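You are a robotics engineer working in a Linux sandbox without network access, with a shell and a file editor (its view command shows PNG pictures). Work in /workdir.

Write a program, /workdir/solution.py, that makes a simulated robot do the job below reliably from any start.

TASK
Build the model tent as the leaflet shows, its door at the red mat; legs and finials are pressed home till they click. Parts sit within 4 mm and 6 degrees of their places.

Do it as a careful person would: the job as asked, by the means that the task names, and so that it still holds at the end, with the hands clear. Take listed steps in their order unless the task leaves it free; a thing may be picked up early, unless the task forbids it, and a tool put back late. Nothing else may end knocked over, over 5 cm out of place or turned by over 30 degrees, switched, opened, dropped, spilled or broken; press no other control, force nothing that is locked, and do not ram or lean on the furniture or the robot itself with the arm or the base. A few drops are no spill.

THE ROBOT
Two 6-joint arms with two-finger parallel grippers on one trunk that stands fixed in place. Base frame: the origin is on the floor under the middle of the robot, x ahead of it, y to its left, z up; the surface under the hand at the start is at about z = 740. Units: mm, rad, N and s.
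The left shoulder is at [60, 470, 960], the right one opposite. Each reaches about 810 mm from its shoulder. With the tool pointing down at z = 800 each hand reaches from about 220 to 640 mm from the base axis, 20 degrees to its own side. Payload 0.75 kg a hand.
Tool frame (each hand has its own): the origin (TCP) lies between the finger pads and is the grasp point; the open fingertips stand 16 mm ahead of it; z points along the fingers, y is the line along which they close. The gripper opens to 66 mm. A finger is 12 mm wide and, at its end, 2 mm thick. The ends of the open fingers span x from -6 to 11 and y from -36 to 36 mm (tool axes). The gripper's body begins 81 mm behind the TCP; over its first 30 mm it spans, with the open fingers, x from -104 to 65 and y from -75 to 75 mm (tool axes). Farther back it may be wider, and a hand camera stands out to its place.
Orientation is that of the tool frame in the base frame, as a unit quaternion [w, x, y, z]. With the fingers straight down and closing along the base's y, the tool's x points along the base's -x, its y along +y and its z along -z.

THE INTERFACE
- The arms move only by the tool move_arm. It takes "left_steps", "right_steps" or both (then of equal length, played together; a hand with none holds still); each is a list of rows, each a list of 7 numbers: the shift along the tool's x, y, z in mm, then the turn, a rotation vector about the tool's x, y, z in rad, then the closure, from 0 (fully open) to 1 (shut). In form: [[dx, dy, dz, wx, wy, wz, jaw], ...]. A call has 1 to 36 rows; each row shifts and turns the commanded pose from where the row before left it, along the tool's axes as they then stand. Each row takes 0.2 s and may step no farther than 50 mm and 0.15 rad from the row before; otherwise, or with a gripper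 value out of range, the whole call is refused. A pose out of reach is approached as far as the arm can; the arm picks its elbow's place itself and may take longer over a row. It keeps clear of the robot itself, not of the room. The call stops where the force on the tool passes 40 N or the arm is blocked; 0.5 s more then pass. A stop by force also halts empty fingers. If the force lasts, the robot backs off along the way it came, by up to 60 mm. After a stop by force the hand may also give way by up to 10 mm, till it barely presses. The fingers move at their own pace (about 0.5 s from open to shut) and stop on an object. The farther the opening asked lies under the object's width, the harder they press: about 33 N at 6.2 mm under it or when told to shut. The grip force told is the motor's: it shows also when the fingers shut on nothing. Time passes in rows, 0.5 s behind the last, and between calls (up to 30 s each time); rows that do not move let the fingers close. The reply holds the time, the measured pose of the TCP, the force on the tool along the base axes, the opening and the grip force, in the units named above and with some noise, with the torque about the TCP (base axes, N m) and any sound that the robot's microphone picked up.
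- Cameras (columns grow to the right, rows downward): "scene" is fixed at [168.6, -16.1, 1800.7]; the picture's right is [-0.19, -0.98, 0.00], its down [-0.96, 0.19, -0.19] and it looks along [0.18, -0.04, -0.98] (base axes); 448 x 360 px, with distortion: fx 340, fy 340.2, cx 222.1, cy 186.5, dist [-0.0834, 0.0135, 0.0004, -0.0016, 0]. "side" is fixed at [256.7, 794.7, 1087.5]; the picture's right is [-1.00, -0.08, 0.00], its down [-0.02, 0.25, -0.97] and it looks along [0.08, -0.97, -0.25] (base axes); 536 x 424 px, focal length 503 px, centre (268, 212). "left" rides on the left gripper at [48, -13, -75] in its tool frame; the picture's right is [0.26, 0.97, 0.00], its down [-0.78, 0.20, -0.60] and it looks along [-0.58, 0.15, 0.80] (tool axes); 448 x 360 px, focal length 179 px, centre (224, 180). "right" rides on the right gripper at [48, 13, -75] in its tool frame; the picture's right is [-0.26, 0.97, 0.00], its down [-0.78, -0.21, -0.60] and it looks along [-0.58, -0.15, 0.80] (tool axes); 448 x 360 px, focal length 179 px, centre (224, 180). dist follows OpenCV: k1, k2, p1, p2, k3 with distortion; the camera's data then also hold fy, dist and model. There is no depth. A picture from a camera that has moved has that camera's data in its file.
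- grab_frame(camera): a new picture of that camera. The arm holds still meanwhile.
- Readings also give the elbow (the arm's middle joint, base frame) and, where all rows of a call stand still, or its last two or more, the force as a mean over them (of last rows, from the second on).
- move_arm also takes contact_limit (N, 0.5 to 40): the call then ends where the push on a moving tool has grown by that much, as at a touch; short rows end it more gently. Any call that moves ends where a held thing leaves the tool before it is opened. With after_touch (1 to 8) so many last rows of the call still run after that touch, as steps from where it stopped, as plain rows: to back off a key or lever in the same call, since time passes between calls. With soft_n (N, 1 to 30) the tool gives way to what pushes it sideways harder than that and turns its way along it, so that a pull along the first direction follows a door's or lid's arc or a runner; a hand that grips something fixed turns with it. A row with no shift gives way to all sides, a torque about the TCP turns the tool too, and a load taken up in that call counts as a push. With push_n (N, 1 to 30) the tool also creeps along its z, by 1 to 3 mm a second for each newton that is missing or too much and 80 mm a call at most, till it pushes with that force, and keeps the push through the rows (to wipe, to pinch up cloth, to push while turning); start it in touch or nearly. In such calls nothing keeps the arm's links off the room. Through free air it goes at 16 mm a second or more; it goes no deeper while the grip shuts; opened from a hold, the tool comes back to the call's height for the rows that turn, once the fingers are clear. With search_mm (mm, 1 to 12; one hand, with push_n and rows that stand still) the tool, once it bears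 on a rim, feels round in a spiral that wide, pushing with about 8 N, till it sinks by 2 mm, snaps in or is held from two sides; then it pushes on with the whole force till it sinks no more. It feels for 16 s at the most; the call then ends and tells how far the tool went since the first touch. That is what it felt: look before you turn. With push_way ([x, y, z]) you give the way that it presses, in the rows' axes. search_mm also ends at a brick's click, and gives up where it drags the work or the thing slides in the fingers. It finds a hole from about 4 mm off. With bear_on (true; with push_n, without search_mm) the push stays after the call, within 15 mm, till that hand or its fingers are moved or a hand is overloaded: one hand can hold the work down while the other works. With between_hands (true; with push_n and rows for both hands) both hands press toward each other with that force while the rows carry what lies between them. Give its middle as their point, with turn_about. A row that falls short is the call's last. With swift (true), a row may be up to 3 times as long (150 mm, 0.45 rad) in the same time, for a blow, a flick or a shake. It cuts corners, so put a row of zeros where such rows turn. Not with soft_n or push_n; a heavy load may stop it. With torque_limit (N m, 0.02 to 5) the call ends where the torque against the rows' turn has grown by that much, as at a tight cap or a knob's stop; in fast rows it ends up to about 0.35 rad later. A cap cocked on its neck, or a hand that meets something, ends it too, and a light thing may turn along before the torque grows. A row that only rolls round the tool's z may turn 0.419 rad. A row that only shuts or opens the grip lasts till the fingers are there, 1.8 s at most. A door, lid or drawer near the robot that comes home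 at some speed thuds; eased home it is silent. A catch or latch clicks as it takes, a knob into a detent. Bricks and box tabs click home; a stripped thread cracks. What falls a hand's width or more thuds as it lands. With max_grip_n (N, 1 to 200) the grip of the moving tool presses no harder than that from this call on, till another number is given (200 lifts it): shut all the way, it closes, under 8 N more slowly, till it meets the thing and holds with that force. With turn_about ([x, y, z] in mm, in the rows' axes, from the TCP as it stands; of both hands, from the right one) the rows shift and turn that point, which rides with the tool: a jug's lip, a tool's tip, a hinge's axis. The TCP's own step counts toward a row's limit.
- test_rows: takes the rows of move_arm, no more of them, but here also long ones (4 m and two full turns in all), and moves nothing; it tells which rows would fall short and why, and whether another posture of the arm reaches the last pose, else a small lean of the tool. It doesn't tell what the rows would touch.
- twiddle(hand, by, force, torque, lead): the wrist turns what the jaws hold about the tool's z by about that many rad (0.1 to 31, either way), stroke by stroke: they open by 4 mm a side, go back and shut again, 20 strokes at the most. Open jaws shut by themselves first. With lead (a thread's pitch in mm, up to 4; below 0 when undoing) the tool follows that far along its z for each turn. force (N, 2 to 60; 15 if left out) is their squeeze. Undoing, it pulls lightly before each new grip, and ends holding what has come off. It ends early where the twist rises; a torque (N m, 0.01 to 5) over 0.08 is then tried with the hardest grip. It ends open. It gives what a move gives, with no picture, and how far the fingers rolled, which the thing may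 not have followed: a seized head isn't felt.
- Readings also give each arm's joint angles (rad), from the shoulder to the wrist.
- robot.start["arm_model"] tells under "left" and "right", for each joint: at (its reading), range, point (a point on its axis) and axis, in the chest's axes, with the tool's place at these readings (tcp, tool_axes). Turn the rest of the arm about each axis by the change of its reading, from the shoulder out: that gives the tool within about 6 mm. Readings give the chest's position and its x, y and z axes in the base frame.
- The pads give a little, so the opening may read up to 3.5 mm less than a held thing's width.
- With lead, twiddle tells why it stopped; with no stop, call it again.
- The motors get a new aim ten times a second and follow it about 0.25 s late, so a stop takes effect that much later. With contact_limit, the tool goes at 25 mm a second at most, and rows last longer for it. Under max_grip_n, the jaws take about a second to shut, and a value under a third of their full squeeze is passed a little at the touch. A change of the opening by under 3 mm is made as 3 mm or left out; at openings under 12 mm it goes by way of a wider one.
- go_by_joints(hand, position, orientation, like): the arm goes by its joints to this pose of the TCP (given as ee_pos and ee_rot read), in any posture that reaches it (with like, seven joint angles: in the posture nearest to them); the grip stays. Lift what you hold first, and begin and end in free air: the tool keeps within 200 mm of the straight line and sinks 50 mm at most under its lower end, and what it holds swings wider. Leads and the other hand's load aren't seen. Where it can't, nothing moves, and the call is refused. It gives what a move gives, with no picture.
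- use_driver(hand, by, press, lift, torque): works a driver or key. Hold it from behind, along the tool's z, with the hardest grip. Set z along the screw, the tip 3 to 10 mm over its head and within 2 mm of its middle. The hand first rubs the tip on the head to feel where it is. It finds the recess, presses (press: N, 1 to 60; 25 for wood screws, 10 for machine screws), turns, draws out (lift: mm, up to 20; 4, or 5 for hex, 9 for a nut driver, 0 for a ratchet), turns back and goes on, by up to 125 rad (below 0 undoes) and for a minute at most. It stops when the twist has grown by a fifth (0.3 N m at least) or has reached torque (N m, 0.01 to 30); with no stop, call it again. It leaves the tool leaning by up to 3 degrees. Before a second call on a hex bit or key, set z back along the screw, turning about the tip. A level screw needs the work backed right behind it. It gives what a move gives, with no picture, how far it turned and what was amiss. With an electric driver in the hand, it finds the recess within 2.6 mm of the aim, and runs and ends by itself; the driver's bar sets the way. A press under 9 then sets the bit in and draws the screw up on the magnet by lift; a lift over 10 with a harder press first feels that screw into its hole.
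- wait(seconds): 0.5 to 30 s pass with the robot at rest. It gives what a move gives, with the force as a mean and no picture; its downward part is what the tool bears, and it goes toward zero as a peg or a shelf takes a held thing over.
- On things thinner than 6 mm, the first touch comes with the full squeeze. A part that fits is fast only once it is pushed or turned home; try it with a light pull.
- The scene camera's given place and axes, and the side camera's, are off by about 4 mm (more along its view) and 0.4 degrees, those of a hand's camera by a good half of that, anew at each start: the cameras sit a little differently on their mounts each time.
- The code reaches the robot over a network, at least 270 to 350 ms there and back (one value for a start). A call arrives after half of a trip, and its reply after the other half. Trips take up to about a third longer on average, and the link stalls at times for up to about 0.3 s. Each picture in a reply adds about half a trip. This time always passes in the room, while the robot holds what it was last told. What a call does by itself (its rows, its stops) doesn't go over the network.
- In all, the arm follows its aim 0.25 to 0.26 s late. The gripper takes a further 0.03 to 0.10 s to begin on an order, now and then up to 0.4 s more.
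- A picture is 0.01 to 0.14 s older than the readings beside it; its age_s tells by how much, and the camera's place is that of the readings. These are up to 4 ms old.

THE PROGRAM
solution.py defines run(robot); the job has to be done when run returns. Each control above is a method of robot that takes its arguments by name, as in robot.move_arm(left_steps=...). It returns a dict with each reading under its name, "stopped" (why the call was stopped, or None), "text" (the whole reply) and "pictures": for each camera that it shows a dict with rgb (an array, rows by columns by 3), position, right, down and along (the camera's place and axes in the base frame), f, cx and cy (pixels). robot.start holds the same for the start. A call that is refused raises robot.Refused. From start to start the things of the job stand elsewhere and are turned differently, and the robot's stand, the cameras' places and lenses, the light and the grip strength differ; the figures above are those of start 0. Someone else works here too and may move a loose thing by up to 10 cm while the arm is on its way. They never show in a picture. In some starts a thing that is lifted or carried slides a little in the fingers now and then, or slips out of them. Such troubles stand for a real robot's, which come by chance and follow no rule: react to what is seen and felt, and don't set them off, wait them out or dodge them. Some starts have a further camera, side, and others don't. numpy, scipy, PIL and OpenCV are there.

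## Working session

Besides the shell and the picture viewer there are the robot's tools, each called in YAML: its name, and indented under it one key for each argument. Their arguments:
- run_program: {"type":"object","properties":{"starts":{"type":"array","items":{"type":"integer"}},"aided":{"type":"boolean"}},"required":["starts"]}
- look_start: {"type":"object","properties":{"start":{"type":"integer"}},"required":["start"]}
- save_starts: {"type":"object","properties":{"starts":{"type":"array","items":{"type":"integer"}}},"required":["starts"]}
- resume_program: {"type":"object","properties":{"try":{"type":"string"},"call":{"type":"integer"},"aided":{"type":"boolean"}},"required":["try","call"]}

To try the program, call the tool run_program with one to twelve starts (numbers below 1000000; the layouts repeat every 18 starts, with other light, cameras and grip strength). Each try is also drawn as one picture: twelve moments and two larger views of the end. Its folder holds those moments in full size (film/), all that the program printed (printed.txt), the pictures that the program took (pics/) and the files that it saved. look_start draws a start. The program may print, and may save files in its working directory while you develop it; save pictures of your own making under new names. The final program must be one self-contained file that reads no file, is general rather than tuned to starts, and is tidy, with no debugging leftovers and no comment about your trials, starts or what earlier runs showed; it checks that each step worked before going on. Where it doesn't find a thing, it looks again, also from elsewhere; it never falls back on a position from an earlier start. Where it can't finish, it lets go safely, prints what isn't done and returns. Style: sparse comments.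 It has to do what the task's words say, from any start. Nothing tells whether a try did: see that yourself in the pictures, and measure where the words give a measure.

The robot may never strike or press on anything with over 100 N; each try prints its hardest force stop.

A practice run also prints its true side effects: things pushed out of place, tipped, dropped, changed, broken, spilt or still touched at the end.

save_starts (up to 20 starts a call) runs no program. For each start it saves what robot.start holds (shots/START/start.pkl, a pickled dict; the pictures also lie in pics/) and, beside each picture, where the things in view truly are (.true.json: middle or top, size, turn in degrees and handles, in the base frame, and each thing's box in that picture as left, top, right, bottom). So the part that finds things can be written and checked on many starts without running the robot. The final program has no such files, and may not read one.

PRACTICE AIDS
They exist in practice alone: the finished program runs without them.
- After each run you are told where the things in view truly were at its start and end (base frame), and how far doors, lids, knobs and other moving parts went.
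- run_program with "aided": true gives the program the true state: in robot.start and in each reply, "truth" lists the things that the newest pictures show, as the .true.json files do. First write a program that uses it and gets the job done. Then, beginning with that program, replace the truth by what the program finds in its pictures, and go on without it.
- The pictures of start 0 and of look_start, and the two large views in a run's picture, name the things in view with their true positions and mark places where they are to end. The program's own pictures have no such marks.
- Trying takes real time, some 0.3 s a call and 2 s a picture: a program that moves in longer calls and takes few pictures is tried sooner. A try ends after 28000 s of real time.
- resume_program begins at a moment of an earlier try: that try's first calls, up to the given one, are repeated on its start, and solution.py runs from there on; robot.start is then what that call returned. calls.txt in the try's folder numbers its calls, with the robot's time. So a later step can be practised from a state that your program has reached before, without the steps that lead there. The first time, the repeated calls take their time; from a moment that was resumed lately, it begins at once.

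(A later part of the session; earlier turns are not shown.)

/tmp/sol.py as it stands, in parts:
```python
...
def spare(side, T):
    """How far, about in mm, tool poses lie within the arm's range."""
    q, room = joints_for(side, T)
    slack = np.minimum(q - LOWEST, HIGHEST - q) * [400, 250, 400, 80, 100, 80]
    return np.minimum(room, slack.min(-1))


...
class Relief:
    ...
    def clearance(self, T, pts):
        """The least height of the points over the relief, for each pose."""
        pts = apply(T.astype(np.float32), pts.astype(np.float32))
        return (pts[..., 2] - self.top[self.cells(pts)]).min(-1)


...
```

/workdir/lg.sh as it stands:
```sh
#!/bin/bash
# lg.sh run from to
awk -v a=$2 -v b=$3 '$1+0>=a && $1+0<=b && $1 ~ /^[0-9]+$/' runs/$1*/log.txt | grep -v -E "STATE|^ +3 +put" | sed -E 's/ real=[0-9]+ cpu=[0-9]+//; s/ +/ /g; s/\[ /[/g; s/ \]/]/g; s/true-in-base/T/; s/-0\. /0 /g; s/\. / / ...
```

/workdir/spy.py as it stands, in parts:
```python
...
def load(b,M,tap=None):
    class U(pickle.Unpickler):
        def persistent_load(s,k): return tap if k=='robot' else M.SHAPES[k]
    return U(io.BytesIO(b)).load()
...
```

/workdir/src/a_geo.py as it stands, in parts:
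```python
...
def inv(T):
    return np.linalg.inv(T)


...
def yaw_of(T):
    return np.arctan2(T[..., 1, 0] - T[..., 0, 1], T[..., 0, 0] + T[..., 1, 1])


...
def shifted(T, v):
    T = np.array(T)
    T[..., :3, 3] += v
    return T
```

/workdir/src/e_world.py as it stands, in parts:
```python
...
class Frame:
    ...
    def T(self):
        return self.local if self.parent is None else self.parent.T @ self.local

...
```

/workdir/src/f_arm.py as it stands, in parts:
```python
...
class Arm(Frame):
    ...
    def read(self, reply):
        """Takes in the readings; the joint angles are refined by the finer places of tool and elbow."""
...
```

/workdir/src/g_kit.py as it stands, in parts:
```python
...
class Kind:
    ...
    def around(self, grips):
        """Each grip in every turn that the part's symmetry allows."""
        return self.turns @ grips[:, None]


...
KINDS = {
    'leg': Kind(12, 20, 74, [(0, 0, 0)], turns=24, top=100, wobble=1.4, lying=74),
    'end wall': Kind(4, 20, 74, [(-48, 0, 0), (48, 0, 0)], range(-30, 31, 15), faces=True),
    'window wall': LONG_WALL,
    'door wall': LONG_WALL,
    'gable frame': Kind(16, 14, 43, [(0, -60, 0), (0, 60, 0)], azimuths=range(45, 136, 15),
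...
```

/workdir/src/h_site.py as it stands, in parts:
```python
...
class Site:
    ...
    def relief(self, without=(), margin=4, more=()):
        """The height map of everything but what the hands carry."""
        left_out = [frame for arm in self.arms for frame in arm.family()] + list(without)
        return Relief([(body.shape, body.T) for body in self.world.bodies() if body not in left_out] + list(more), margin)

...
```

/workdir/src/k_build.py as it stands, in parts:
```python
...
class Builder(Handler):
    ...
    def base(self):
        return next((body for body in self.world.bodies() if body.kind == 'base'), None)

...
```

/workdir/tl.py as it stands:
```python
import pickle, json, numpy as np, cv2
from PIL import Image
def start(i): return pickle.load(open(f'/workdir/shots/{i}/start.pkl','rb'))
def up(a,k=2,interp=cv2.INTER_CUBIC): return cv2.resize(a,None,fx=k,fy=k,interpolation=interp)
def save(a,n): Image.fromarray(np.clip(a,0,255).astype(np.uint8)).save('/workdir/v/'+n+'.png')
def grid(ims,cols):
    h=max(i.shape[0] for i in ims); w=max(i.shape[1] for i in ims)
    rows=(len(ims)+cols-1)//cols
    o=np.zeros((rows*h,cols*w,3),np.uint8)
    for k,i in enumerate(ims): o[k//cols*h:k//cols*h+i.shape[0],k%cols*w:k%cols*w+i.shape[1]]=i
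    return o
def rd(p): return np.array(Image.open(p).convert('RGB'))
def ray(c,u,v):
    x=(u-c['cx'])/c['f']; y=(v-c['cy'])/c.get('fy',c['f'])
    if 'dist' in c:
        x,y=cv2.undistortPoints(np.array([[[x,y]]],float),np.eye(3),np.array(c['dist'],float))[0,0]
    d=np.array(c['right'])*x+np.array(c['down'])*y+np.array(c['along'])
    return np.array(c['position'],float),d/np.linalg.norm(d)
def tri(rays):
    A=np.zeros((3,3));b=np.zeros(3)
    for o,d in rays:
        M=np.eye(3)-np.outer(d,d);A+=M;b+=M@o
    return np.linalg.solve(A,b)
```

```bash
cd /workdir && cat src/a_geo.py src/e_world.py
```

```text
"""Builds the model tent: legs, walls, gable frames, ridge pole, roof and finials.

Shape models of the kit are fitted to the edges in the pictures, and one Kalman filter keeps the
places of the parts together with the errors of the arms and cameras. Grips are chosen by reach and
clearance; the base is drawn nearer, or a part is passed on, where no single grip serves.
Units are mm, rad and N.
"""
import itertools
import re
from collections import namedtuple
from functools import partial

import cv2
import numpy as np
from scipy.spatial import ConvexHull, cKDTree
from scipy.spatial.transform import Rotation

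TABLE = 740.0
EAST, NORTH, UP = np.eye(3)
BOTH = (-1, 1)
DEG = np.pi / 180
RANDOM = np.random.default_rng(0)


class Setback(Exception):
    """A step went wrong in a way that another attempt may mend."""
    weight = 1


class Moved(Setback):
    """A thing has turned up elsewhere, so that the plan no longer holds."""
    weight = 0.3


class Stuck(Setback):
    """Nothing can be done with the table as it is known."""
    weight = 4


class Slipped(Setback):
    """A part has left the fingers."""


# ---------------------------------------------------------------- geometry

def rot(v):
    return cv2.Rodrigues(np.asarray(v, float))[0]


def rotvec(R):
    return Rotation.from_matrix(R).as_rotvec()


def norm(v):
    return np.linalg.norm(v, axis=-1)


def pose(p=(0, 0, 0), R=None):
    T = np.eye(4)
    T[:3, 3] = p
    if R is not None:
        T[:3, :3] = R
    return T


def flat(x, y, z, yaw=0.0):
    """Level poses; the arguments may be arrays."""
    T = np.zeros(np.broadcast(x, y, z, yaw).shape + (4, 4)) + np.eye(4)
    T[..., 0, 0] = T[..., 1, 1] = np.cos(yaw)
    T[..., 1, 0], T[..., 0, 1] = np.sin(yaw), -np.sin(yaw)
    T[..., 0, 3], T[..., 1, 3], T[..., 2, 3] = x, y, z
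    return T


def inv(T):
    return np.linalg.inv(T)


def apply(T, pts):
    if np.ndim(pts) == 1:
        return T[..., :3, :3] @ np.asarray(pts, float) + T[..., :3, 3]
    return np.asarray(pts) @ np.swapaxes(T[..., :3, :3], -1, -2) + T[..., None, :3, 3]


def yaw_of(T):
    return np.arctan2(T[..., 1, 0] - T[..., 0, 1], T[..., 0, 0] + T[..., 1, 1])


def twist(d):
    return pose(d[:3], rot(d[3:]))


def untwist(T):
    return np.r_[T[:3, 3], rotvec(T[:3, :3])]


def adjoint(T):
    """Carries a small twist from the frame T into the outer frame."""
    R = T[:3, :3]
    return np.block([[R, np.cross(T[:3, 3], R.T).T], [np.zeros((3, 3)), R]])


def shifted(T, v):
    T = np.array(T)
    T[..., :3, 3] += v
    return T
from d_view import *
# ---------------------------------------------------------------- what is where


def spread(shift, turn):
    """A covariance from spreads in mm and degrees."""
    return np.diag(np.r_[np.broadcast_to(shift, 3), np.broadcast_to(turn, 3) * DEG] ** 2)


def carried(cov, T):
    A = adjoint(T)
    return A @ cov @ A.T


def associate(offsets, suits, expected, sigma):
    weights = suits * np.exp(-0.5 * ((offsets - expected[:, None]) / sigma) ** 2)
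    total = weights.sum(1)
    return (weights * offsets).sum(1) / (total + 1e-12), total / (total + 0.15)


def tally(found):
    """The number of edge marks in some fits, and the share of them that was found."""
    counts, shares = np.reshape(list(found), (-1, 2)).T
    return counts.sum(), counts @ shares / max(counts.sum(), 1)


# The share of its edge marks that shows a body to be there, and that leaves no doubt what it is.
PRESENT, FAINT, CERTAIN = 0.4, {'leg': 0.3, 'finial': 0.3}, 0.53
# How well its colours must agree, per pixel, to the same end.
TELLING = 0.17
FITTED = set(SHAPES) - {'leaflet', 'finger-', 'finger+'}


class Frame:
    """A pose that hangs on another one; its error is a twist in its own axes."""

    def __init__(self, world, parent, local, cov, kind=None):
        self.world, self.parent, self.local, self.kind = world, parent, local, kind
        self.shape, self.at = SHAPES.get(kind), world.allot(cov)
        world.frames.append(self)

    @property
    def T(self):
        return self.local if self.parent is None else self.parent.T @ self.local

    def twists(self):
        """How the frame moves in the base frame with each entry of the filter's state."""
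        J = np.zeros((6, len(self.world.cov))) if self.parent is None else self.parent.twists()
        J[:, self.at] += adjoint(self.T)
        return J

    def correct(self, change):
        self.local = self.local @ twist(change[self.at])

    def reset(self, parent, T, cov):
        self.parent, self.local = parent, T if parent is None else inv(parent.T) @ T
        self.world.cov[self.at], self.world.cov[:, self.at] = 0, 0
        self.world.cov[self.at, self.at] = cov

    def loosen(self, cov):
        self.world.cov[self.at, self.at] += cov

    def level(self, shift, turn, T=None):
        """A covariance along the base frame's axes, about the shape's middle, were the body at T."""
        T = self.T if T is None else T
        return carried(spread(shift, turn), inv(T) @ pose(apply(T, self.shape.middle)))

    def lose(self):
        """Puts a body out of sight, on the floor below where it was last known."""
        self.reset(None, pose(apply(self.T, self.shape.middle) * [1, 1, 0]), spread(0, 0))

    @property
    def lost(self):
        return self.T[2, 3] < TABLE / 2

    def family(self):
        return [self] + [frame for child in self.world.frames if child.parent is self for frame in child.family()]


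class World:
    def __init__(self):
        self.cov, self.frames, self.arms = np.zeros((0, 0)), [], {}

    def allot(self, cov):
        at = slice(len(self.cov), len(self.cov) + len(cov))
        self.cov = np.pad(self.cov, (0, len(cov)))
        self.cov[at, at] = cov
        return at

    def bodies(self):
        return [frame for frame in self.frames if frame.shape]

    def correct(self, change):
        for frame in self.frames:
            frame.correct(change)

    def save(self):
        return self.cov.copy(), [(frame.parent, frame.local) for frame in self.frames]

    def restore(self, state):
        self.cov, self.frames = state[0].copy(), self.frames[:len(state[1])]
        for frame, (parent, local) in zip(self.frames, state[1]):
            frame.parent, frame.local = parent, local

    def scene(self, camera, without=()):
        """Everything in the camera's frame: first the bodies, then the arms, which only hide things."""
        things = [(body.shape, body.T) for body in self.bodies() if body not in without]
        things += [part for arm in self.arms.values() for part in arm.bulk() if arm is not camera.parent]
        seen_from = inv(camera.T)
        return [(shape, seen_from @ T) for shape, T in things]

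    def marks(self, view, group):
        bodies = self.bodies()
        view.T = view.camera.T
        marks = view.outline(self.scene(view.camera), [bodies.index(body) for body in group])
        return [pick_rows(marks, marks['owner'] == bodies.index(body)) for body in group]

    def relative(self, camera, body):
        return adjoint(inv(camera.T)) @ (body.twists() - camera.twists())

    def shift_from(self, saved, change):
        for frame, local in zip(self.frames, saved):
            frame.local = local
            frame.correct(change)

    def solve(self, terms, change):
        """One Kalman step from the normal equations of each body, taken where the change has put them."""
        rows, values = [np.zeros((0, len(change)))], [np.zeros(0)]
        for H, info, pull in terms:
            scale, axes = np.linalg.eigh(info)
            root = np.sqrt(np.maximum(scale, 1e-6))
            rows.append((axes * root).T @ H)
            values.append(axes.T @ pull / root + rows[-1] @ change)
        H = np.vstack(rows)
        gain = np.linalg.solve(H @ self.cov @ H.T + np.eye(len(H)), H @ self.cov).T
        return gain @ np.concatenate(values), gain, H

    def fit(self, view, group):
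        """Fits bodies that stand together, and tells how many edge marks each shows and what share was found."""
        camera, saved, change = view.camera, [frame.local for frame in self.frames], np.zeros(len(self.cov))
        parts = self.marks(view, group)
        marks = {key: np.concatenate([part[key] for part in parts]) for key in parts[0]}
        if len(marks['X']) < 10:
            return {}
        H = self.relative(camera, group[0])
        cov, slopes = H @ self.cov @ H.T, view.slopes(marks['X'])
        stages = [(3, (1.3, 1.0, 0.7, 0.7, 0.7))]
        if np.einsum('nij,jk,nik->', slopes, cov, slopes) / len(slopes) > 1.3 ** 2:
            change = self.cov @ H.T @ np.linalg.lstsq(cov, view.coarse_fit(marks, cov), rcond=1e-12)[0]
            stages, parts = [(5, (2.5, 2.0, 1.5, 1.2))] + stages, None
        for reach, sigmas in stages:
            self.shift_from(saved, change)
            seen = [(body, marks, self.relative(camera, body), *view.edges(marks, view.pixel(marks['X']), reach),
                     (marks['normal'][:, None] @ view.slopes(marks['X']))[:, 0])
                    for body, marks in zip(group, parts or self.marks(view, group)) if len(marks['X']) > 3]
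            start = change
            for sigma in sigmas:
                terms, found = {}, {}
                for body, marks, H, offsets, suits, J in seen:
                    offset, weight = associate(offsets, suits, J @ (H @ (change - start)), sigma)
                    found[body] = len(weight), weight.mean()
                    weight = weight / (2 * sigma) ** 2 / (1 + weight.sum() / 200)
                    terms[body] = H, J.T @ (J * weight[:, None]), J.T @ (weight * offset)
                change = self.solve(terms.values(), start)[0]
        good = [terms[body] for body, (_, share) in found.items() if share > FAINT.get(body.kind, PRESENT)]
        change, gain, H = self.solve(good, start)
        self.shift_from(saved, change)
        rest = np.eye(len(change)) - gain @ H
        self.cov = rest @ self.cov @ rest.T + gain @ gain.T
        return found

    def weigh(self, views, body, guesses):
        """Fits a body as it is and from each guess; a guess is kept only if the pictures clearly favour it."""
        start, best = self.save(), None
        for guess in [None] + guesses:
            if guess:
                body.reset(*guess)
            found = [self.fit(view, body.family()) for view in views]
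            count, share = tally(entry for fits in found for entry in fits.values())
            doubt = 0 if guess is None else 1.5 if body.kind == 'finial' else 3 + 0.04 * count
            support = count * (share - FAINT.get(body.kind, PRESENT)) - doubt
            if best is None or support > max(best[0], 0):
                best = support, guess, self.save() if guess else start, found
            self.restore(start)
        self.restore(best[2])
        for view, fits in zip(views, best[3]):
            view.found.update(fits)
        return best[1] is not None

    def observe(self, view):
        """Corrects everything that the picture shows, beginning with what shows best."""
        view.T, view.found = view.camera.T, {}
        bodies, scene = self.bodies(), self.scene(view.camera)
        view.balance(scene)
        groups = [body.family() for body in bodies if body.kind in FITTED and not (body.parent and body.parent.shape)]
        owners = view.outline(scene, [bodies.index(body) for group in groups for body in group], 6)['owner']
        counts = [np.isin(owners, [bodies.index(body) for body in group]).sum() for group in groups]
        for k in np.argsort(counts)[::-1]:
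            if counts[k] > 4:
                view.found.update(self.fit(view, groups[k]))
```

```bash
cd /workdir && ./lg.sh 021_start132 140 262 170
```

```text
 140 line [0.1 0.2 -2.1] miss [-0.1 -0.9 -1] rot [0 0 -0.2] F [2 2 2] o 10.7
 141 line [0.1 0.9 -3] miss [0.6 1.3 0.2] rot [0.2 -0.1 0.2] F [-1 -2 1] o 10.7
 142 line [-0.6 -1.3 -3.2] miss [0.4 0.2 -0.8] rot [-0.1 -0.1 -0.1] F [-1 -2 0] o 10.7
 143 line [-0.4 -0.2 -7.2] miss [0.3 -0.1 0.7] rot [-0.2 -0.1 -0.2] F [1 0 3] o 10.7
 144 line [-0.3 0.1 -8.2] miss [0.5 -0.1 1.4] rot [-0.2 -0.1 -0.2] F [0 2 2] o 10.7
 145 line [-0.5 0.1 -8.9] miss [0.4 -0.1 1.6] rot [-0.2 0 -0.2] F [0 1 6] o 10.7
 146 ! None heard: snap
 146 push -11.0 at [0.2 -0.4 0.1] rot [0 0 0] F [0 1 15]
 149 line [0 0 30] miss [-0.9 -1.2 0.7] rot [0 0.2 -0] F [1 0 -2] o 27.6
 151 look l:base793/74 leg54/72 r:base796/65 leg55/70 | T[90.1 60.3 65] est[89.9 60.1 65.3] yaw-30 tilt0 foot15
 151 BEGIN t=361
 151 PICK right end wall [4 0 81] tilt50 t=361
 151 SWING left [339 392 1038] tilt35 t=361
 153 SWING right [438 -205 876] tilt50 t=375
 155 look r:wall121/70 end 154/76 base305/69 | end wall[-2.4 -1.8 -0]t0/0
 156 line [-0.8 -0.6 -24.7] miss [-0.3 -0.4 -1.6] rot [0 -0.1 0.3] F [-2 -2 1] o 19.6
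 157 look r:wall219/68 end 188/73 base205/68 | end wall[-2.3 -1.8 -0]t0/0
 158 line [0.2 -0.5 -20.5] miss [0.4 0.3 1.3] rot [0.1 -0.3 0.1] F [2 0 2] o 19.6
 159 look r:wall295/68 end 206/70 base107/65 | end wall[-2.3 -1.8 -0]t0/0
 160 line [-0.9 -1 10.9] miss [1.1 -0.8 2.5] rot [-0.1 -0.7 0] F [5 1 -3] o 19.6
 161 line [-1.1 0.8 -14.5] miss [-0.7 0 -1.1] rot [-0.1 0.6 0.2] F [-5 -2 2] o 19.6
 163 line [0 0 35] miss [-1.2 0.1 -0.6] rot [0.2 0 0.3] F [0 0 -4] o 2.9
 164 look r:base193/67 end 217/72 | end wall[-2.9 -1 -0.5]t0/0
 164 PUT_BACK right t=398
 164 SEAT right wall holder [0 -19 10] tilt180 t=398
 164 SWING right [438 -205 870] tilt50 t=398
 165 SWING left [335 -140 869] tilt50 t=401
 169 look l:base419/72 end 114/76 r:base213/67 end 216/70 | end wall[-2.7 -1.9 -0]t0/0
 170 line [0.2 0.5 -9.1] miss [0.4 -1.1 -0.6] rot [-0.2 0 -0.3] F [-5 -1 0] o 2.9
 172 look l:base426/70 end 109/77 r:base203/61 end 217/70 | end wall[-2.7 -1.6 0.4]t0/0
 173 line [-1 0.2 -3.5] miss [0.7 -0.6 0.7] rot [0.1 -0.2 -0.2] F [1 -1 2] o 2.9
 174 line [-0.7 0.6 -4.7] miss [0.6 0.1 0.6] rot [0.2 -0.1 -0.2] F [1 0 2] o 2.9
 175 line [-0.6 -0.1 -3.6] miss [-0.4 -0.3 -1.2] rot [0 0 0.1] F [-2 -1 1] o 2.9
 176 line [0.4 0.3 -6.8] miss [-0.6 0.2 -0.2] rot [-0.1 0 0.2] F [0 0 2] o 2.9
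 177 line [0.6 -0.2 -7.3] miss [-0.6 -0.2 -0.8] rot [-0.1 0.5 -0.1] F [-2 -1 2] o 2.9
 178 line [0.6 0.2 -6.7] miss [-0.5 -0.2 0] rot [-0.2 0.4 -0.1] F [-2 -1 3] o 2.9
 179 push -4.0 at [-0.2 -0.1 -0.4] rot [0 0.3 -0.1] F [-2 0 8]
 182 line [0 0 30] miss [0.3 -0.3 -0.2] rot [0 0 -0.3] F [0 1 -4] o 19.8
 184 look l:wall270/72 end 103/75 base423/71 r:wall180/67 end 177/73 base263/64 | end wall[-1.9 -2.1 0.3]t0/0
 184 SETBACK the end wall does not reach its place in this grip
 184 RECOVER t=438
 184 REVIEW t=438
 184 SWING left [339 392 1038] tilt35 t=438
 186 SWING right [339 -392 1038] tilt35 t=453
 188 look s:base502/75 wall126/65 end 29/78 | end wall[-2 -2.1 0.3]t0/0
 188 WEIGH finial moved [-1.2 0.7 0] turn [0 0 -9.5] finial[-3.5 -1.7 0.2]t85/86
 188 BEGIN t=461
 188 PICK right end wall [4 0 81] tilt50 t=461
 188 SWING right [438 -204 877] tilt50 t=461
 190 look r:wall114/72 end 155/77 base312/70 | end wall[-2.1 -2.1 0.3]t0/0
 191 line [-0.1 -1.1 -25] miss [-0.3 0.7 0.4] rot [0.1 -0.2 0] F [0 1 2] o 19.8
 192 look r:wall198/69 end 186/73 base226/70 | end wall[-2.1 -2.1 0.3]t0/0
 193 line [-0.3 -1.5 -22.4] miss [-0.2 0.1 -0.1] rot [0.1 -0.1 0.1] F [2 0 2] o 19.8
 194 look r:wall297/69 end 207/70 base107/66 | end wall[-2.1 -2 0.2]t0/0
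 196 line [0 0 35] miss [0.7 -0.6 0.8] rot [-0.1 0 -0.2] F [0 0 -4] o 2.9
 197 look r:base199/67 end 215/72 | end wall[-2.6 -1.3 0.1]t0/0
 197 PUT_BACK right t=485
 197 SEAT right wall holder [0 -19 10] tilt180 t=485
 197 SWING right [438 -205 871] tilt50 t=485
 198 SWING left [334 -139 869] tilt50 t=488
 202 look l:base430/69 end 117/77 r:base212/65 end 217/70 | end wall[-2.4 -1.3 -0.3]t1/1
 203 line [-0.2 0.2 -9.5] miss [-0.3 -0.5 -1.7] rot [-0.3 0.4 0.1] F [-6 -1 1] o 2.9
 205 look l:base428/69 end 113/78 r:base202/57 end 218/70 | end wall[-2.8 -2.1 -0.2]t0/1
 206 line [-0.5 -0.2 -2.6] miss [1.2 0.3 0.6] rot [0 0.1 -0.2] F [2 0 2] o 2.9
 207 line [-1.2 -0.3 -4.6] miss [0.1 0.2 0.4] rot [0.1 0 -0.1] F [1 0 2] o 2.9
 208 line [-0.1 -0.2 -11.4] miss [0.4 0.3 0.2] rot [0.1 -0.1 -0.1] F [1 1 2] o 2.9
 209 line [-0.4 -0.3 -7.7] miss [1.2 0.9 6.1] rot [0.4 -0.3 -0.2] F [-2 -2 9] o 2.9
 210 line [-1.2 -0.9 20.4] miss [0 -0.3 0.7] rot [-0.1 -0.2 -0.1] F [1 -1 -3] o 2.9
 212 look l:base433/68 end 114/76 r:base200/63 end 215/69 | end wall[-2.4 -1.9 0.2]t1/0
 213 line [-0.5 -0.4 -1] miss [-2.7 0 -2] rot [0 0.4 0.5] F [-2 0 2] o 2.9
 215 look l:base430/69 end 108/77 r:base185/61 end 216/69 | end wall[-2.4 -1.2 -0.4]t0/0
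 216 line [2 -0.7 -2.4] miss [-0.9 -0.3 -0.4] rot [-0.1 0.2 0.2] F [-2 -1 1] o 2.9
 217 line [0.9 0.3 -3.6] miss [-0.6 -0.2 0.3] rot [0 0.1 0.2] F [-2 -1 2] o 2.9
 218 line [0.6 0.2 -3.3] miss [-0.5 -0.2 -0.2] rot [0 0.1 0.3] F [-1 -1 1] o 2.9
 219 line [0.5 0.2 -7.8] miss [0.9 0.5 0.8] rot [0.2 0.1 -0.1] F [-1 -1 0] o 2.9
 220 line [-0.9 -0.5 -8.3] miss [0.5 0.6 1.1] rot [0.2 0.1 -0.1] F [0 0 2] o 2.9
 221 line [-0.5 -0.6 -8.6] miss [0.5 0.6 1] rot [0.2 0.2 -0.1] F [-1 -1 1] o 2.9
 222 push -4.0 at [0.7 0.1 -0.6] rot [0.1 -0.1 -0.2] F [-1 1 10]
 225 line [0 0 30] miss [0.5 -0.2 1.5] rot [0 -0.1 -0.2] F [-1 1 -3] o 19.8
 227 look l:wall276/71 end 104/75 base429/70 r:wall164/69 end 175/73 base286/67 | end wall[-2.7 -2 0.4]t0/0
 227 SETBACK the end wall does not reach its place in this grip
 227 RECOVER t=540
 227 REVIEW t=540
 227 SWING left [339 392 1038] tilt35 t=540
 229 SWING right [339 -392 1038] tilt35 t=555
 231 look s:base500/75 wall124/64 end 29/81 | end wall[-2.8 -2 0.4]t0/0
 231 BEGIN t=562
 231 PICK right end wall [4 0 81] tilt50 t=562
 231 SWING right [439 -203 877] tilt50 t=562
 233 look r:wall109/72 end 153/76 base320/69 | end wall[-2.8 -2.1 0.3]t0/0
 234 line [-1.8 -1.4 -25.6] miss [1.2 1 1.6] rot [0.2 -0.3 -0] F [2 0 2] o 19.8
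 235 look r:wall194/68 end 183/73 base247/67 | end wall[-2.8 -2.1 0.3]t0/0
 236 line [-1.8 -1.8 -1.5] miss [0.4 0.8 0.7] rot [0.2 -0.1 -0] F [0 1 2] o 19.8
 237 line [-0.4 -0.8 -22.7] miss [0.1 0.5 0.2] rot [0.1 -0.2 -0.1] F [0 1 2] o 19.8
 238 look r:wall297/67 end 205/70 base106/61 | end wall[-2.8 -2 0.2]t0/0
 240 line [0 0 35] miss [0.5 -0.5 0.4] rot [-0.1 -0.1 -0.2] F [0 0 -4] o 2.9
 241 look r:base201/69 end 217/72 | end wall[-3.1 -1.2 -0.3]t0/0
 241 SEAT right base [-90 0 15] tilt180 t=589
 241 SWING right [515 17 876] tilt50 t=589
 243 SWING left [414 49 874] tilt50 t=600
 247 look l:base717/75 end 128/83 r:base543/68 end 218/64 | T[-70.8 -1.4 90] est[-72 -0.7 90.1] yaw-90 tilt1 foot48
 248 line [17.4 1.3 -0.1] miss [-2.8 -1 -2.9] rot [-0.4 0.3 0] F [-6 -3 1] o 2.9
 250 look l:base711/75 end 119/84 r:base532/69 end 191/65 | T[-86.8 -0.2 86] est[-87.4 0.6 86.6] yaw-90 tilt1 foot45
 251 line [2.3 0.4 -0.6] miss [-1.7 -0.9 -5.8] rot [-0.5 0.4 0.1] F [-11 -6 1] o 2.9
 252 line [1.7 0.9 1.8] miss [-1.6 -1 -8.1] rot [-0.4 0.2 0] F [5 3 0] o 2.9
 253 line [1.6 1 5.1] miss [-2.2 -1.2 -4.6] rot [-0.2 0.6 0] F [-9 -6 0] o 2.9
 254 line [2.2 1.2 13.6] miss [0 -0.4 7.6] rot [0.2 -0.2 0.2] F [-3 0 -2] o 2.9
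 256 look l:base706/75 end 118/84 r:base497/69 end 191/68 | T[-89.9 -0.8 96] est[-90.8 -0.5 95.8] yaw-90 tilt0 foot55
 257 line [-0.6 -0.6 -12.8] miss [-0.9 -2.1 -5] rot [-0.6 0.6 -0.2] F [2 1 1] o 2.9
 258 line [0.9 2.1 1] miss [-1 -0.1 -1.2] rot [-0.3 0.3 -0.2] F [-8 -6 1] o 2.9
 259 line [1 0.1 -6.8] miss [-0.4 0.4 -0.8] rot [-0.2 0 0.2] F [-9 -6 2] o 2.9
 260 line [0.4 -0.4 -6.7] miss [-0.6 -1.2 -4.2] rot [-0.3 0.1 0.1] F [0 2 2] o 2.9
 261 line [0.6 1.2 -3.3] miss [-0.5 -0.1 0.5] rot [0 -0.1 0.2] F [-9 -6 2] o 2.9
 262 push -4.0 at [0.2 -0.1 -0.4] rot [0.2 0 -0] F [2 1 11]
```

```bash
cd /workdir && ls runs/021_start132*/ | head -60 && cat > t_132.py <<'E'
import sys,glob; sys.path.insert(0,'/workdir')
import spy, k_build as M, numpy as np
d=glob.glob('runs/021_start132*')[0]
for n in (151,164,197,241):
    S=spy.load(open(f'{d}/state_{n}.pkl','rb').read(),M)
    arm=next((a for a in S.arms if a.held),None)
    print(n,S.slot,S.base.T[:3,3],M.yaw_of(S.base.T)/M.DEG)
    if not arm: continue
    part=arm.held; kind=M.KINDS[part.kind]
    g=M.inv(part.local)[None]
    poses=S.base.T@S.slot.T@kind.around(g)
    rel=S.relief([])
    print(' room',M.spare(arm.side,poses),M.spare(arm.side,M.shifted(poses,M.UP*34)),'down',-poses[...,2,:3],'clear',rel.clearance(poses.reshape(-1,4,4),kind.skin))
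    print(g[0])
E
python t_132.py
```

```text
calls.txt
film
film.png
log.txt
moves.pkl
pics
printed.txt
snaps.pkl
solution.py
state_102.pkl
state_120.pkl
state_131.pkl
state_151.pkl
state_164.pkl
state_188.pkl
state_197.pkl
state_20.pkl
state_231.pkl
state_241.pkl
state_267.pkl
state_282.pkl
state_307.pkl
state_318.pkl
state_32.pkl
state_343.pkl
state_355.pkl
state_374.pkl
state_385.pkl
state_405.pkl
state_419.pkl
state_440.pkl
state_456.pkl
state_467.pkl
state_478.pkl
state_498.pkl
state_509.pkl
state_527.pkl
state_544.pkl
state_559.pkl
state_57.pkl
state_570.pkl
state_585.pkl
state_596.pkl
state_614.pkl
state_625.pkl
state_68.pkl
state_8.pkl
state_91.pkl
151 Slot(kind='leg', x=90, y=60, z=15, yaw=0) [440.6   8.7 740. ] -172.16249854079936
164 Slot(kind='end wall', x=-90, y=0, z=15, yaw=1.5707963267948966) [440.5   8.6 740. ] -172.15785564149726
 room [[   9.6 -182.2]] [[   8.5 -183.1]] down [[[0.8 0.  0.6]
  [0.8 0.  0.6]]] clear [-1.5 -2.9]
[[ 0.6  0.  -0.8  4.2]
 [ 0.  -1.   0.  -0.1]
 [-0.8 -0.  -0.6 80.3]
 [ 0.   0.   0.   1. ]]
197 Slot(kind='end wall', x=-90, y=0, z=15, yaw=1.5707963267948966) [440.4   8.7 740. ] -172.18226751394684
 room [[  10.1 -182.7]] [[   8.8 -183.7]] down [[[0.8 0.  0.6]
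  [0.8 0.  0.6]]] clear [-1.9 -2. ]
[[ 0.6 -0.  -0.8  4.9]
 [ 0.  -1.   0.  -0.1]
 [-0.8 -0.  -0.6 81.2]
 [ 0.   0.   0.   1. ]]
241 Slot(kind='end wall', x=-90, y=0, z=15, yaw=1.5707963267948966) [440.3   8.7 740. ] -172.18997608922288
 room [[   9.9 -182.3]] [[   8.6 -183.3]] down [[[0.8 0.  0.6]
  [0.8 0.  0.6]]] clear [-0.6 -1.9]
[[ 0.6 -0.  -0.8  4.4]
 [ 0.  -1.   0.  -0.1]
 [-0.8 -0.  -0.6 81.2]
 [ 0.   0.   0.   1. ]]
```

```bash
cd /workdir && cat src/c_kin.py && sed -n 1,155p src/b_shapes.py
```

```text
from b_shapes import *
# ---------------------------------------------------------------- arm kinematics

SHOULDER = {'left': np.array([60.0, 470, 960]), 'right': np.array([60.0, -470, 960])}
UPPER_ARM, CRANK, FOREARM, WRIST = 305.8, 0.1962, 300.0, 199.7
LOWEST = np.array([-2.4, -1.2, 0.33, -2.6, 0.2, -3.0])
HIGHEST = np.array([2.4, 1.215, 2.75, 2.6, 2.15, 3.0])


def about_y(a):
    return rot([0, a, 0])


def about_z(a):
    return rot([0, 0, a])


def chain(side, q):
    """The tool's pose, the joints' twists in the base frame, and the poses of the two long links."""
    waist = about_z(q[0])
    upper = pose(SHOULDER[side], waist @ about_y(q[1] + CRANK))
    fore = pose(apply(upper, UP * UPPER_ARM), waist @ about_y(q[1] + q[2]))
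    wrist = apply(fore, UP * FOREARM)
    rolled = fore[:3, :3] @ about_z(q[3])
    R = rolled @ about_y(q[4]) @ about_z(q[5])
    axes = np.array([UP, waist[:, 1], waist[:, 1], rolled[:, 2], rolled[:, 1], R[:, 2]])
    points = np.array([upper[:3, 3], upper[:3, 3], fore[:3, 3], wrist, wrist, wrist])
    return pose(wrist + R[:, 2] * WRIST, R), np.c_[np.cross(points, axes), axes].T, (upper, fore)


def joints_for(side, T):
    """Joint angles for tool poses, and the room in mm that the wrist has left to reach out."""
    w = T[..., :3, 3] - T[..., :3, 2] * WRIST - SHOULDER[side]
    out, far = norm(w[..., :2]), norm(w)
    waist = np.arctan2(w[..., 1], w[..., 0])
    bend = np.arccos(np.clip((UPPER_ARM ** 2 + far ** 2 - FOREARM ** 2) / (2 * UPPER_ARM * far), -1, 1))
    upper = np.arctan2(out, w[..., 2]) - bend
    fore = np.arctan2(out - UPPER_ARM * np.sin(upper), w[..., 2] - UPPER_ARM * np.cos(upper)) % (2 * np.pi)
    c, s, cf, sf = (a[..., None] for a in (np.cos(waist), np.sin(waist), np.cos(fore), np.sin(fore)))
    radial = c * T[..., 0, :3] + s * T[..., 1, :3]
    x, y, z = cf * radial - sf * T[..., 2, :3], c * T[..., 1, :3] - s * T[..., 0, :3], sf * radial + cf * T[..., 2, :3]
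    q = np.stack([waist, upper - CRANK, fore - upper + CRANK, np.arctan2(y[..., 2], x[..., 2]),
                  np.arccos(np.clip(z[..., 2], -1, 1)), np.arctan2(z[..., 1], -z[..., 0])], -1)
    return q, UPPER_ARM + FOREARM - 1.5 - far


def spare(side, T):
    """How far, about in mm, tool poses lie within the arm's range."""
    q, room = joints_for(side, T)
    slack = np.minimum(q - LOWEST, HIGHEST - q) * [400, 250, 400, 80, 100, 80]
    return np.minimum(room, slack.min(-1))


def tool_pose(point, closing, approach):
    return pose(point, np.array([np.cross(closing, approach), closing, approach]).T)


def hand_parts(opening):
    return [(SHAPES['finger-'], pose(-NORTH * opening / 2)), (SHAPES['finger+'], pose(NORTH * opening / 2)),
            (SHAPES['palm'], pose()), (SHAPES['camera'], pose())]


def hand_skin(opening):
    return np.vstack([apply(T, shape.skin(6 if i < 2 else 12)) for i, (shape, T) in enumerate(hand_parts(opening))])


class Relief:
    """A height map of things and of the robot's own slab and pedestals, widened by a margin."""

    CELL, CORNER, SIZE = 2.0, np.array([-200.0, -800.0]), (600, 800)

    def __init__(self, things, margin=4.0):
        top = np.full(self.SIZE, TABLE, np.float32)
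        for shape, T in things:
            pts = apply(T, shape.skin(1.9))
            np.maximum.at(top, self.cells(pts), pts[:, 2].astype(np.float32))
        width = 2 * round(margin / self.CELL) + 1
        self.top = cv2.dilate(top, cv2.getStructuringElement(cv2.MORPH_ELLIPSE, (width, width)))
        self.top[:self.cells(EAST * 192)[0]] = 852
        for shoulder in SHOULDER.values():
            cv2.circle(self.top, [int(k) for k in self.cells(shoulder)[::-1]], int(150 / self.CELL), 950, -1)

    def cells(self, pts):
        return tuple(np.clip((pts[..., k] - self.CORNER[k]) / self.CELL, 0, self.SIZE[k] - 1).astype(int)
                     for k in (0, 1))

    def clearance(self, T, pts):
        """The least height of the points over the relief, for each pose."""
        pts = apply(T.astype(np.float32), pts.astype(np.float32))
        return (pts[..., 2] - self.top[self.cells(pts)]).min(-1)
from a_geo import *
# ---------------------------------------------------------------- shapes

MATERIALS = ['unknown', 'table', 'wood', 'lawn', 'red', 'black', 'hole', 'metal', 'cream', 'green',
             'glass', 'canvas', 'finger', 'paper', 'robot']
MAT = {name: i for i, name in enumerate(MATERIALS)}


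class Solid:
    """A convex body of one material."""

    def __init__(self, pts, material):
        self.pts, self.material = np.array(pts, float), MAT[material]
        hull = ConvexHull(self.pts)
        same = np.abs(hull.equations[:, None] - hull.equations[None]).max(2) < 1e-5
        first, face = np.unique(same.argmax(1), return_inverse=True)
        self.planes = hull.equations[first]
        self.triangles = self.pts[hull.simplices]
        self.edges = np.array([(*np.delete(tri, k), face[i], face[j])
                               for i, tri in enumerate(hull.simplices)
                               for k, j in enumerate(hull.neighbors[i]) if face[i] < face[j]])


class Shape:
    def __init__(self, solids):
        self.solids = [Solid(*s) for s in solids]
        self.pts = np.vstack([s.pts for s in self.solids])
        self.first = np.cumsum([0] + [len(s.pts) for s in self.solids])[:-1]
        self.ends = np.vstack([s.edges[:, :2] + k for s, k in zip(self.solids, self.first)])
        self.normals = np.vstack([s.planes[s.edges[:, 2:], :3] for s in self.solids])
        self.crease = (self.normals[:, 0] * self.normals[:, 1]).sum(1) < 0.8
        self.middle = (self.pts.min(0) + self.pts.max(0)) / 2
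        self.hull = self.pts[ConvexHull(self.pts).vertices]
        self.skins = {}

    def skin(self, step):
        """Points spread over the surface, about step apart."""
        if step not in self.skins:
            pts = [self.hull]
            for a, b, c in np.vstack([s.triangles for s in self.solids]):
                n = int(max(norm(b - a), norm(c - a), norm(c - b)) / step * 1.5) + 1
                i, j = np.tril_indices(n + 1)
                pts.append(a + np.outer(i / n, b - a) + np.outer(j / n, c - b))
            pts = np.vstack(pts)
            self.skins[step] = pts[np.unique(np.round(pts / step), axis=0, return_index=True)[1]]
        return self.skins[step]

    def distance(self, pts):
        """About how far the points lie outside the shape."""
        return np.min([(pts @ s.planes[:, :3].T + s.planes[:, 3]).max(-1) for s in self.solids], 0)


def box(*spans):
    return list(itertools.product(*[(-s, s) if np.isscalar(s) else s for s in spans]))


def lathe(profile, x=0, y=0, n=20):
    a = np.arange(n) * 2 * np.pi / n
    return np.vstack([np.c_[x + r * np.cos(a), y + r * np.sin(a), np.full(n, z)] for r, z in profile])


def drum(r, z0, z1, x=0, y=0, n=20):
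    return lathe([(r, z0), (r, z1)], x, y, n)


PAINT = 0.05


def base_solids():
    yield box(120, 90, (3.2, 15.1)), 'wood'
    yield box(116.1, 85.9, (15, 15.1 + PAINT)), 'lawn'
    yield box(26.1, (-85.2, -67.6), (15, 15.7)), 'red'
    rail = [(2.25, 15.1), (5.8, 15.1), (5.8, 28.3), (3.9, 28.3), (2.25, 23.4)]
    for a, b in itertools.product(BOTH, BOTH):
        yield drum(10.4, 15.1, 35, 90 * a, 60 * b), 'black'
        yield [(76 * s, 60 * a + w * b, z) for s in BOTH for w, z in rail], 'metal'
        yield [(90 * a + w * b, 46 * s, z) for s in BOTH for w, z in rail], 'metal'


def plain_wall_solids(half, windows):
    yield box(half, 2, (0, 82)), 'cream'
    for x in windows:
        yield box((x - 13.5, x + 13.5), 2 + PAINT, (36.2, 64.3)), 'glass'


def door_wall_solids():
    yield box(78, 2, (0, 82)), 'green'
    yield box(25.1, 2 + PAINT, (1, 66)) + box((0,), 2 + PAINT, (74.2,)), 'cream'
    yield box(18.9, 2 + 2 * PAINT, (1,)) + box((0,), 2 + 2 * PAINT, (55,)), 'black'
    for x in (-51.7, 51.7):
        yield box((x - 15.2, x + 15.2), 2 + PAINT, (34.2, 66.1)), 'glass'


def gable_solids():
    yield drum(7.95, 30.1, 49.6), 'black'
    yield lathe([(2.5, 49.6), (2.5, 74), (1.2, 77)], n=12), 'metal'
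    yield box(1, 52, (3.9, 16.3)) + box(1, 7, (40.6,)), 'canvas'
    ring = np.arange(12) * np.pi / 6
    for s in BOTH:
        yield drum(8.95, 0, 16.7, 0, 60 * s), 'black'
        yield [(1.85 * np.cos(a), s * y, z + 1.85 * np.sin(a))
               for a in ring for y, z in ((52, 16.3), (7, 40.6))], 'metal'


def roof_solids():
    def slope(x, s, thick):
        return [(a, s * y, z + t) for a in x for y, z in ((12.9, 60.5), (82.8, 14.6)) for t in thick]

    yield box(108, 12.9, (58.5, 60.5)), 'green'
    yield box(34.6, 12, (60.5, 76)), 'cream'
    for s in BOTH:
        yield slope((-108, 108), s, (-2, 0)), 'green'
        yield box(108, (80.8 * s, 82.8 * s), (1, 14.3)), 'green'
        yield drum(3.7, 60, 60.5 + PAINT, 90 * s, n=12), 'unknown'
        for x in (-72, -24, 24, 72):
            yield slope((x - 12.1, x + 12.1), s, (0, PAINT)), 'cream'
            yield box((x - 12.1, x + 12.1), (82 * s, (82.8 + PAINT) * s), (1, 14.6)), 'cream'


def finger_solids(s):
    blade = box((-1.8, 8.3), (0, 1.4), (15.2,)) + box((-27.2, 23.2), (6.7, 33.5), (-59.2,))
    knuckle = [(x, y, z) for y in (14.3, 29.6) for x, z in
               ((15.3, -37.3), (22.2, -41.3), (25.2, -48.2), (25.2, -80), (-24.7, -80), (-24.7, -63))]
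    tip, root = np.array(blade).reshape(2, 4, 3)
    waist = tip + (root - tip) * 0.7
    return [(np.vstack(pts) * [1, s, 1], material) for pts, material in
            (((tip, waist), 'finger'), ((waist, root), 'robot'), (knuckle, 'robot'))]


LEG_PLACES = [-63, -21, 21, 63]
WALL_PLACES = [-57, -19, 19, 57]
SHAPES = {kind: Shape(solids) for kind, solids in {
    'base': base_solids(),
    'leg': [(drum(6, 0, 86.2), 'metal'), (lathe([(4.1, 86.2), (4.1, 97.1), (2.8, 100)]), 'metal')],
    'end wall': plain_wall_solids(48, [0]),
    'window wall': plain_wall_solids(78, [-46.9, 0, 46.9]),
    'door wall': door_wall_solids(),
    'gable frame': gable_solids(),
    'ridge pole': [(box(101, 8, (0.5, 12)), 'wood')] + [
        (drum(3.3, 0.5 - PAINT, 12 + PAINT, 90 * s, n=12), 'hole') for s in BOTH],
    'roof': roof_solids(),
    'finial': [(drum(7, 0, 13), 'red'),
               (lathe([(7, 12.6), (8.1, 14.8), (8.5, 17.2), (8.1, 19.7), (6.3, 22.2), (0.3, 27)]), 'red')],
    'leg holder': [(box(85, 18, (0.5, 10)), 'wood')] + [(drum(11, 10, 25.9, x), 'wood') for x in LEG_PLACES],
    'wall holder': [(box(70, 72, (0.2, 9.8)), 'wood')] + [
        (box(40.1, (y + 3.1 * s, y + 7.35 * s), (9.8, 23.7)), 'wood') for y in WALL_PLACES for s in BOTH],
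    'gable holder': [(box(80, 42, (0.4, 9.8)), 'wood')],
    'leaflet': [(box((0, 2), 205, (0,)) + box((135, 137), 205, (268,)), 'paper')],
    'finger-': finger_solids(-1),
    'finger+': finger_solids(1),
    'palm': [(box((-30, 30), 76, (-103, -81)), 'robot'), (box(36, 34, (-235, -100)), 'robot'),
             (box((-104, -30), 25, (-140, -84)), 'robot')],
    'camera': [(box((30, 65), 36, (-120, -80)), 'robot')],
    'link': [(box(32, 32, (-20, 320)), 'robot')],
}.items()}
```

```bash
cd /workdir && grep -n -E "INJECTED|SETBACK" runs/021_start131*/log.txt | cut -c1-140
```

```text
377: 422 INJECTED DROP
378: 423 SETBACK in swing the roof has left the fingers
445: 487 INJECTED DROP
446: 488 SETBACK in swing the finial has left the fingers
451: 490 SETBACK in swing the arm was stopped on its way
473: 510 SETBACK in pick the fingers closed to 13 mm on the finial
496: 525 SETBACK in pick the hand met something
504: 529 SETBACK in begin no grip serves for the finial
513: 532 SETBACK in begin no grip serves for the finial
520: 534 SETBACK in begin no grip serves for the finial
```

```bash
cd /workdir && ./lg.sh 021_start131 487 530 170; ls runs/021_start131*/pics | tail -22
```

```text
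 487 INJECTED DROP
 488 SETBACK in swing the finial has left the fingers
 488 RECOVER t=1132
 489 RETRIEVE finial t=1134
 489 SWING right [345 -172 997] tilt10 t=1134
 490 ! None right hand out of reach, approached as far as the arm can: row 22 (row 22: joint 5 at its end (1 is at the shoulder); short by 8.0 mm and 0.087 rad)
 490 SETBACK in swing the arm was stopped on its way
 490 RECOVER t=1139
 490 REVIEW t=1139
 490 SWING right [339 -392 1038] tilt35 t=1139
 494 look s:base137/76 | T[59.3 118 8] est[85.3 32.3 -726.5] yaw87 tilt87 foot-5
 494 RETRIEVE finial t=1150
 494 SWING right [345 -172 997] tilt10 t=1150
 497 look r:base184/80 | T[59.3 118 8] est[85.5 32.4 -726.5] yaw87 tilt87 foot-5
 497 WEIGH finial moved [13.9 -88.3 734.9] turn [28.4 79.7 8.3] finial[-0.6 1.4 0.4]t84/87
 497 BEGIN t=1163
 497 PICK right finial [-9 1 22] tilt47 t=1163
 497 SWING right [375 -239 802] tilt50 t=1163
 500 look r:base397/67 fini43/51 | T[59.2 118 8] est[60 118.5 8.5] yaw87 tilt87 foot-5
 501 line [14.3 -0.8 -5.3] miss [0.2 -1 0.3] rot [-0.2 -0.1 0.1] F [-6 -2 2] o 33.0
 502 look r:base426/69 fini38/53 | T[59.2 118 8] est[59.8 118.7 8.6] yaw87 tilt87 foot-5
 503 line [0.4 -0.1 -18.6] miss [-0.4 -0.1 0.8] rot [0 -0.4 0.1] F [-6 -2 1] o 33.0
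 504 look r:base392/67 fini39/61 | T[59.2 118 8] est[59.8 118.7 8.7] yaw87 tilt87 foot-5
 505 line [1.1 -1 -22.8] miss [1 -0.2 1.6] rot [0.4 -0.4 0.2] F [-7 -3 7] o 32.3
 506 look r:base248/67 fini30/57 | T[59.1 118 8] est[59.8 118.6 8.6] yaw87 tilt87 foot-5
 507 line [-0.6 -0.6 10.2] miss [2.7 1.1 4.8] rot [0.1 -0.9 0.2] F [1 1 -3] o 33.0
 508 line [-2.7 -1.1 -16.8] miss [0.6 0.8 1.7] rot [0.3 0 -0.2] F [-6 -2 6] o 32.5
 510 SETBACK in pick the fingers closed to 13 mm on the finial
 510 RECOVER t=1195
 511 line [-10.6 -10.6 30] miss [0.3 -0.6 1.4] rot [-0.3 -0.5 -0.2] F [6 2 -3] o 29.4
 511 REVIEW t=1198
 511 SWING right [339 -392 1038] tilt35 t=1198
 513 look s:base137/75 | T[66.4 107.8 8] est[59.8 118.6 8.6] yaw85 tilt87 foot-5
 513 BEGIN t=1206
 513 PICK right finial [-8 -3 22] tilt64 t=1206
 513 SWING right [392 -242 800] tilt36 t=1206
 515 WEIGH finial moved [-6.2 11.9 0] turn [0 0 -7.9] finial[0.1 2 0.6]t85/87
 515 look r:base287/64 fini34/58 | T[66.4 107.9 8] est[67.4 107.6 8.6] yaw85 tilt87 foot-5
 516 line [-5.5 9.7 -3.3] miss [0.8 0.6 2.1] rot [0.1 -0.2 0] F [4 2 -3] o 33.5
 517 look r:base284/62 fini31/56 | T[66.4 107.9 8] est[67.4 107.7 8.6] yaw85 tilt87 foot-5
 518 line [-0.3 -1.1 -19.9] miss [1.4 0.1 -1.6] rot [-0.1 -0.2 -0.1] F [-2 -1 3] o 33.5
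 519 look r:base353/61 fini37/56 | T[66.4 107.8 8] est[67.4 107.8 8.6] yaw85 tilt87 foot-5
 520 line [-0.9 -0.5 -20.5] miss [2.7 -1.7 1.6] rot [0 0.2 -0.3] F [-6 -6 9] o 33.6
 521 look r:base448/61 fini45/58 | T[66.4 107.9 8] est[67.4 107.7 8.6] yaw85 tilt87 foot-5
 522 line [-2 1.1 10.3] miss [0.6 0.5 1.2] rot [0.2 -0.1 -0] F [4 1 -3] o 33.5
 523 line [-0.6 -0.5 -13.2] miss [0.5 0.2 5.6] rot [0.3 -0.6 0.7] F [-7 -7 16] o 32.5
 524 line [-0.5 -0.2 6.4] miss [-0.7 -0.2 -0.3] rot [-0.1 0.2 -0] F [5 2 -4] o 33.5
 525 ! stopped in row 6 (right hand): the force on the tool passed its limit at 40 N (the readings are from after the stop); the commanded pose is now the measured one st
 525 line [0.7 0.2 -11.7] miss [1.7 -1 1.7] rot [0.4 0.1 -0.8] F [0 0 4] o 33.0
 525 SETBACK in pick the hand met something
 525 RECOVER t=1237
 526 line [-15 0 30] miss [4.1 1.4 6.2] rot [0 -1.9 0.6] F [5 1 -3] o 33.5
 526 REVIEW t=1241
 526 SWING right [339 -392 1038] tilt35 t=1241
 529 look s:base140/75 | T[66.3 108.8 8] est[67.4 107.7 8.6] yaw84 tilt87 foot-5
 529 BEGIN t=1249
 529 SETBACK in begin no grip serves for the finial
 529 RECOVER t=1249
 529 REVIEW t=1249
 530 look s:base140/76 | T[66.3 108.8 8] est[67.4 107.7 8.6] yaw84 tilt87 foot-5
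 530 SWING right [349 -430 997] tilt10 t=1249
559_right.json
559_right.png
561_right.json
561_right.png
568_scene.json
568_scene.png
570_right.json
570_right.png
572_right.json
572_right.png
574_right.json
574_right.png
576_right.json
576_right.png
584_scene.json
584_scene.png
585_scene.json
585_scene.png
587_right.json
587_right.png
589_scene.json
589_scene.png
```

```bash
cd /workdir && rm -f v/*.png; cat ov.py | head -30; ls runs/021_start131*/pics | awk -F_ '$1>=495 && $1<=560' | grep png | tr '\n' ' '
```

```text
"""ov.py RUN n1 n2 ... [-k kind] : overlays of the fitted model on the pictures"""
import sys,pickle,glob; sys.path.insert(0,'src')
import spy, numpy as np, cv2, importlib
M=importlib.import_module([f[4:-3] for f in sorted(glob.glob('src/?_*.py'))][-1])
from tl import *
def snaps(run):
    f=open(glob.glob(f'runs/{run}*')[0]+'/snaps.pkl','rb')
    while True:
        try: yield pickle.load(f)
        except EOFError: return
def overlay(w,cam,pic,k=2,kinds=None):
    v=M.View(pic,cam); v.T=cam.T; sc=w.scene(cam); v.balance(sc); B=w.bodies()
    m=v.outline(sc,[i for i,b in enumerate(B) if kinds is None or b.kind in kinds]); u=v.pixel(m['X']); im=up(v.rgb.astype(np.uint8),k).copy()
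    if len(u):
        o,s=v.edges(m,u,3); off,wt=M.associate(o,s,np.zeros(len(u)),0.7)
        for p,x in zip((u+.5)*k,wt): cv2.circle(im,(int(p[0]),int(p[1])),1,(0,255,0) if x>.5 else (255,0,255),-1)
    return im
if __name__=='__main__':
    a=sys.argv[2:]; opt={x.split('=')[0]:x.split('=')[1] for x in a if '=' in x}; ns=[int(x) for x in a if '=' not in x]; ims=[]; k=int(opt.get('k',2))
    for n,before,after,pics,truth in snaps(sys.argv[1]):
        if n in ns:
            ns.remove(n); w,cam=spy.load(before if opt.get('before') else after,M); im=overlay(w,cam,pics[0],k,opt['kinds'].replace('_',' ').split(',') if 'kinds' in opt else None)
            if 'crop' in opt: x0,y0,x1,y1=[int(x)*k for x in opt['crop'].split(',')]; im=im[y0:y1,x0:x1].copy()
            cv2.putText(im,str(n),(5,20),0,.7,(255,255,0),2); ims.append(im)
    save(grid(ims,int(opt.get('cols',2))),'a')
496_right.png 498_right.png 500_right.png 505_right.png 511_left.png 512_right.png 514_left.png 515_right.png 525_left.png 526_right.png 531_right.png 533_right.png 535_right.png 541_right.png 549_scene.png 552_right.png 555_right.png 557_right.png 559_right.png 
```

```bash
cd /workdir && python ov.py 021_start131 506 521 k=2 cols=2 crop=100,100,380,340
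```

```text
(no output)
```

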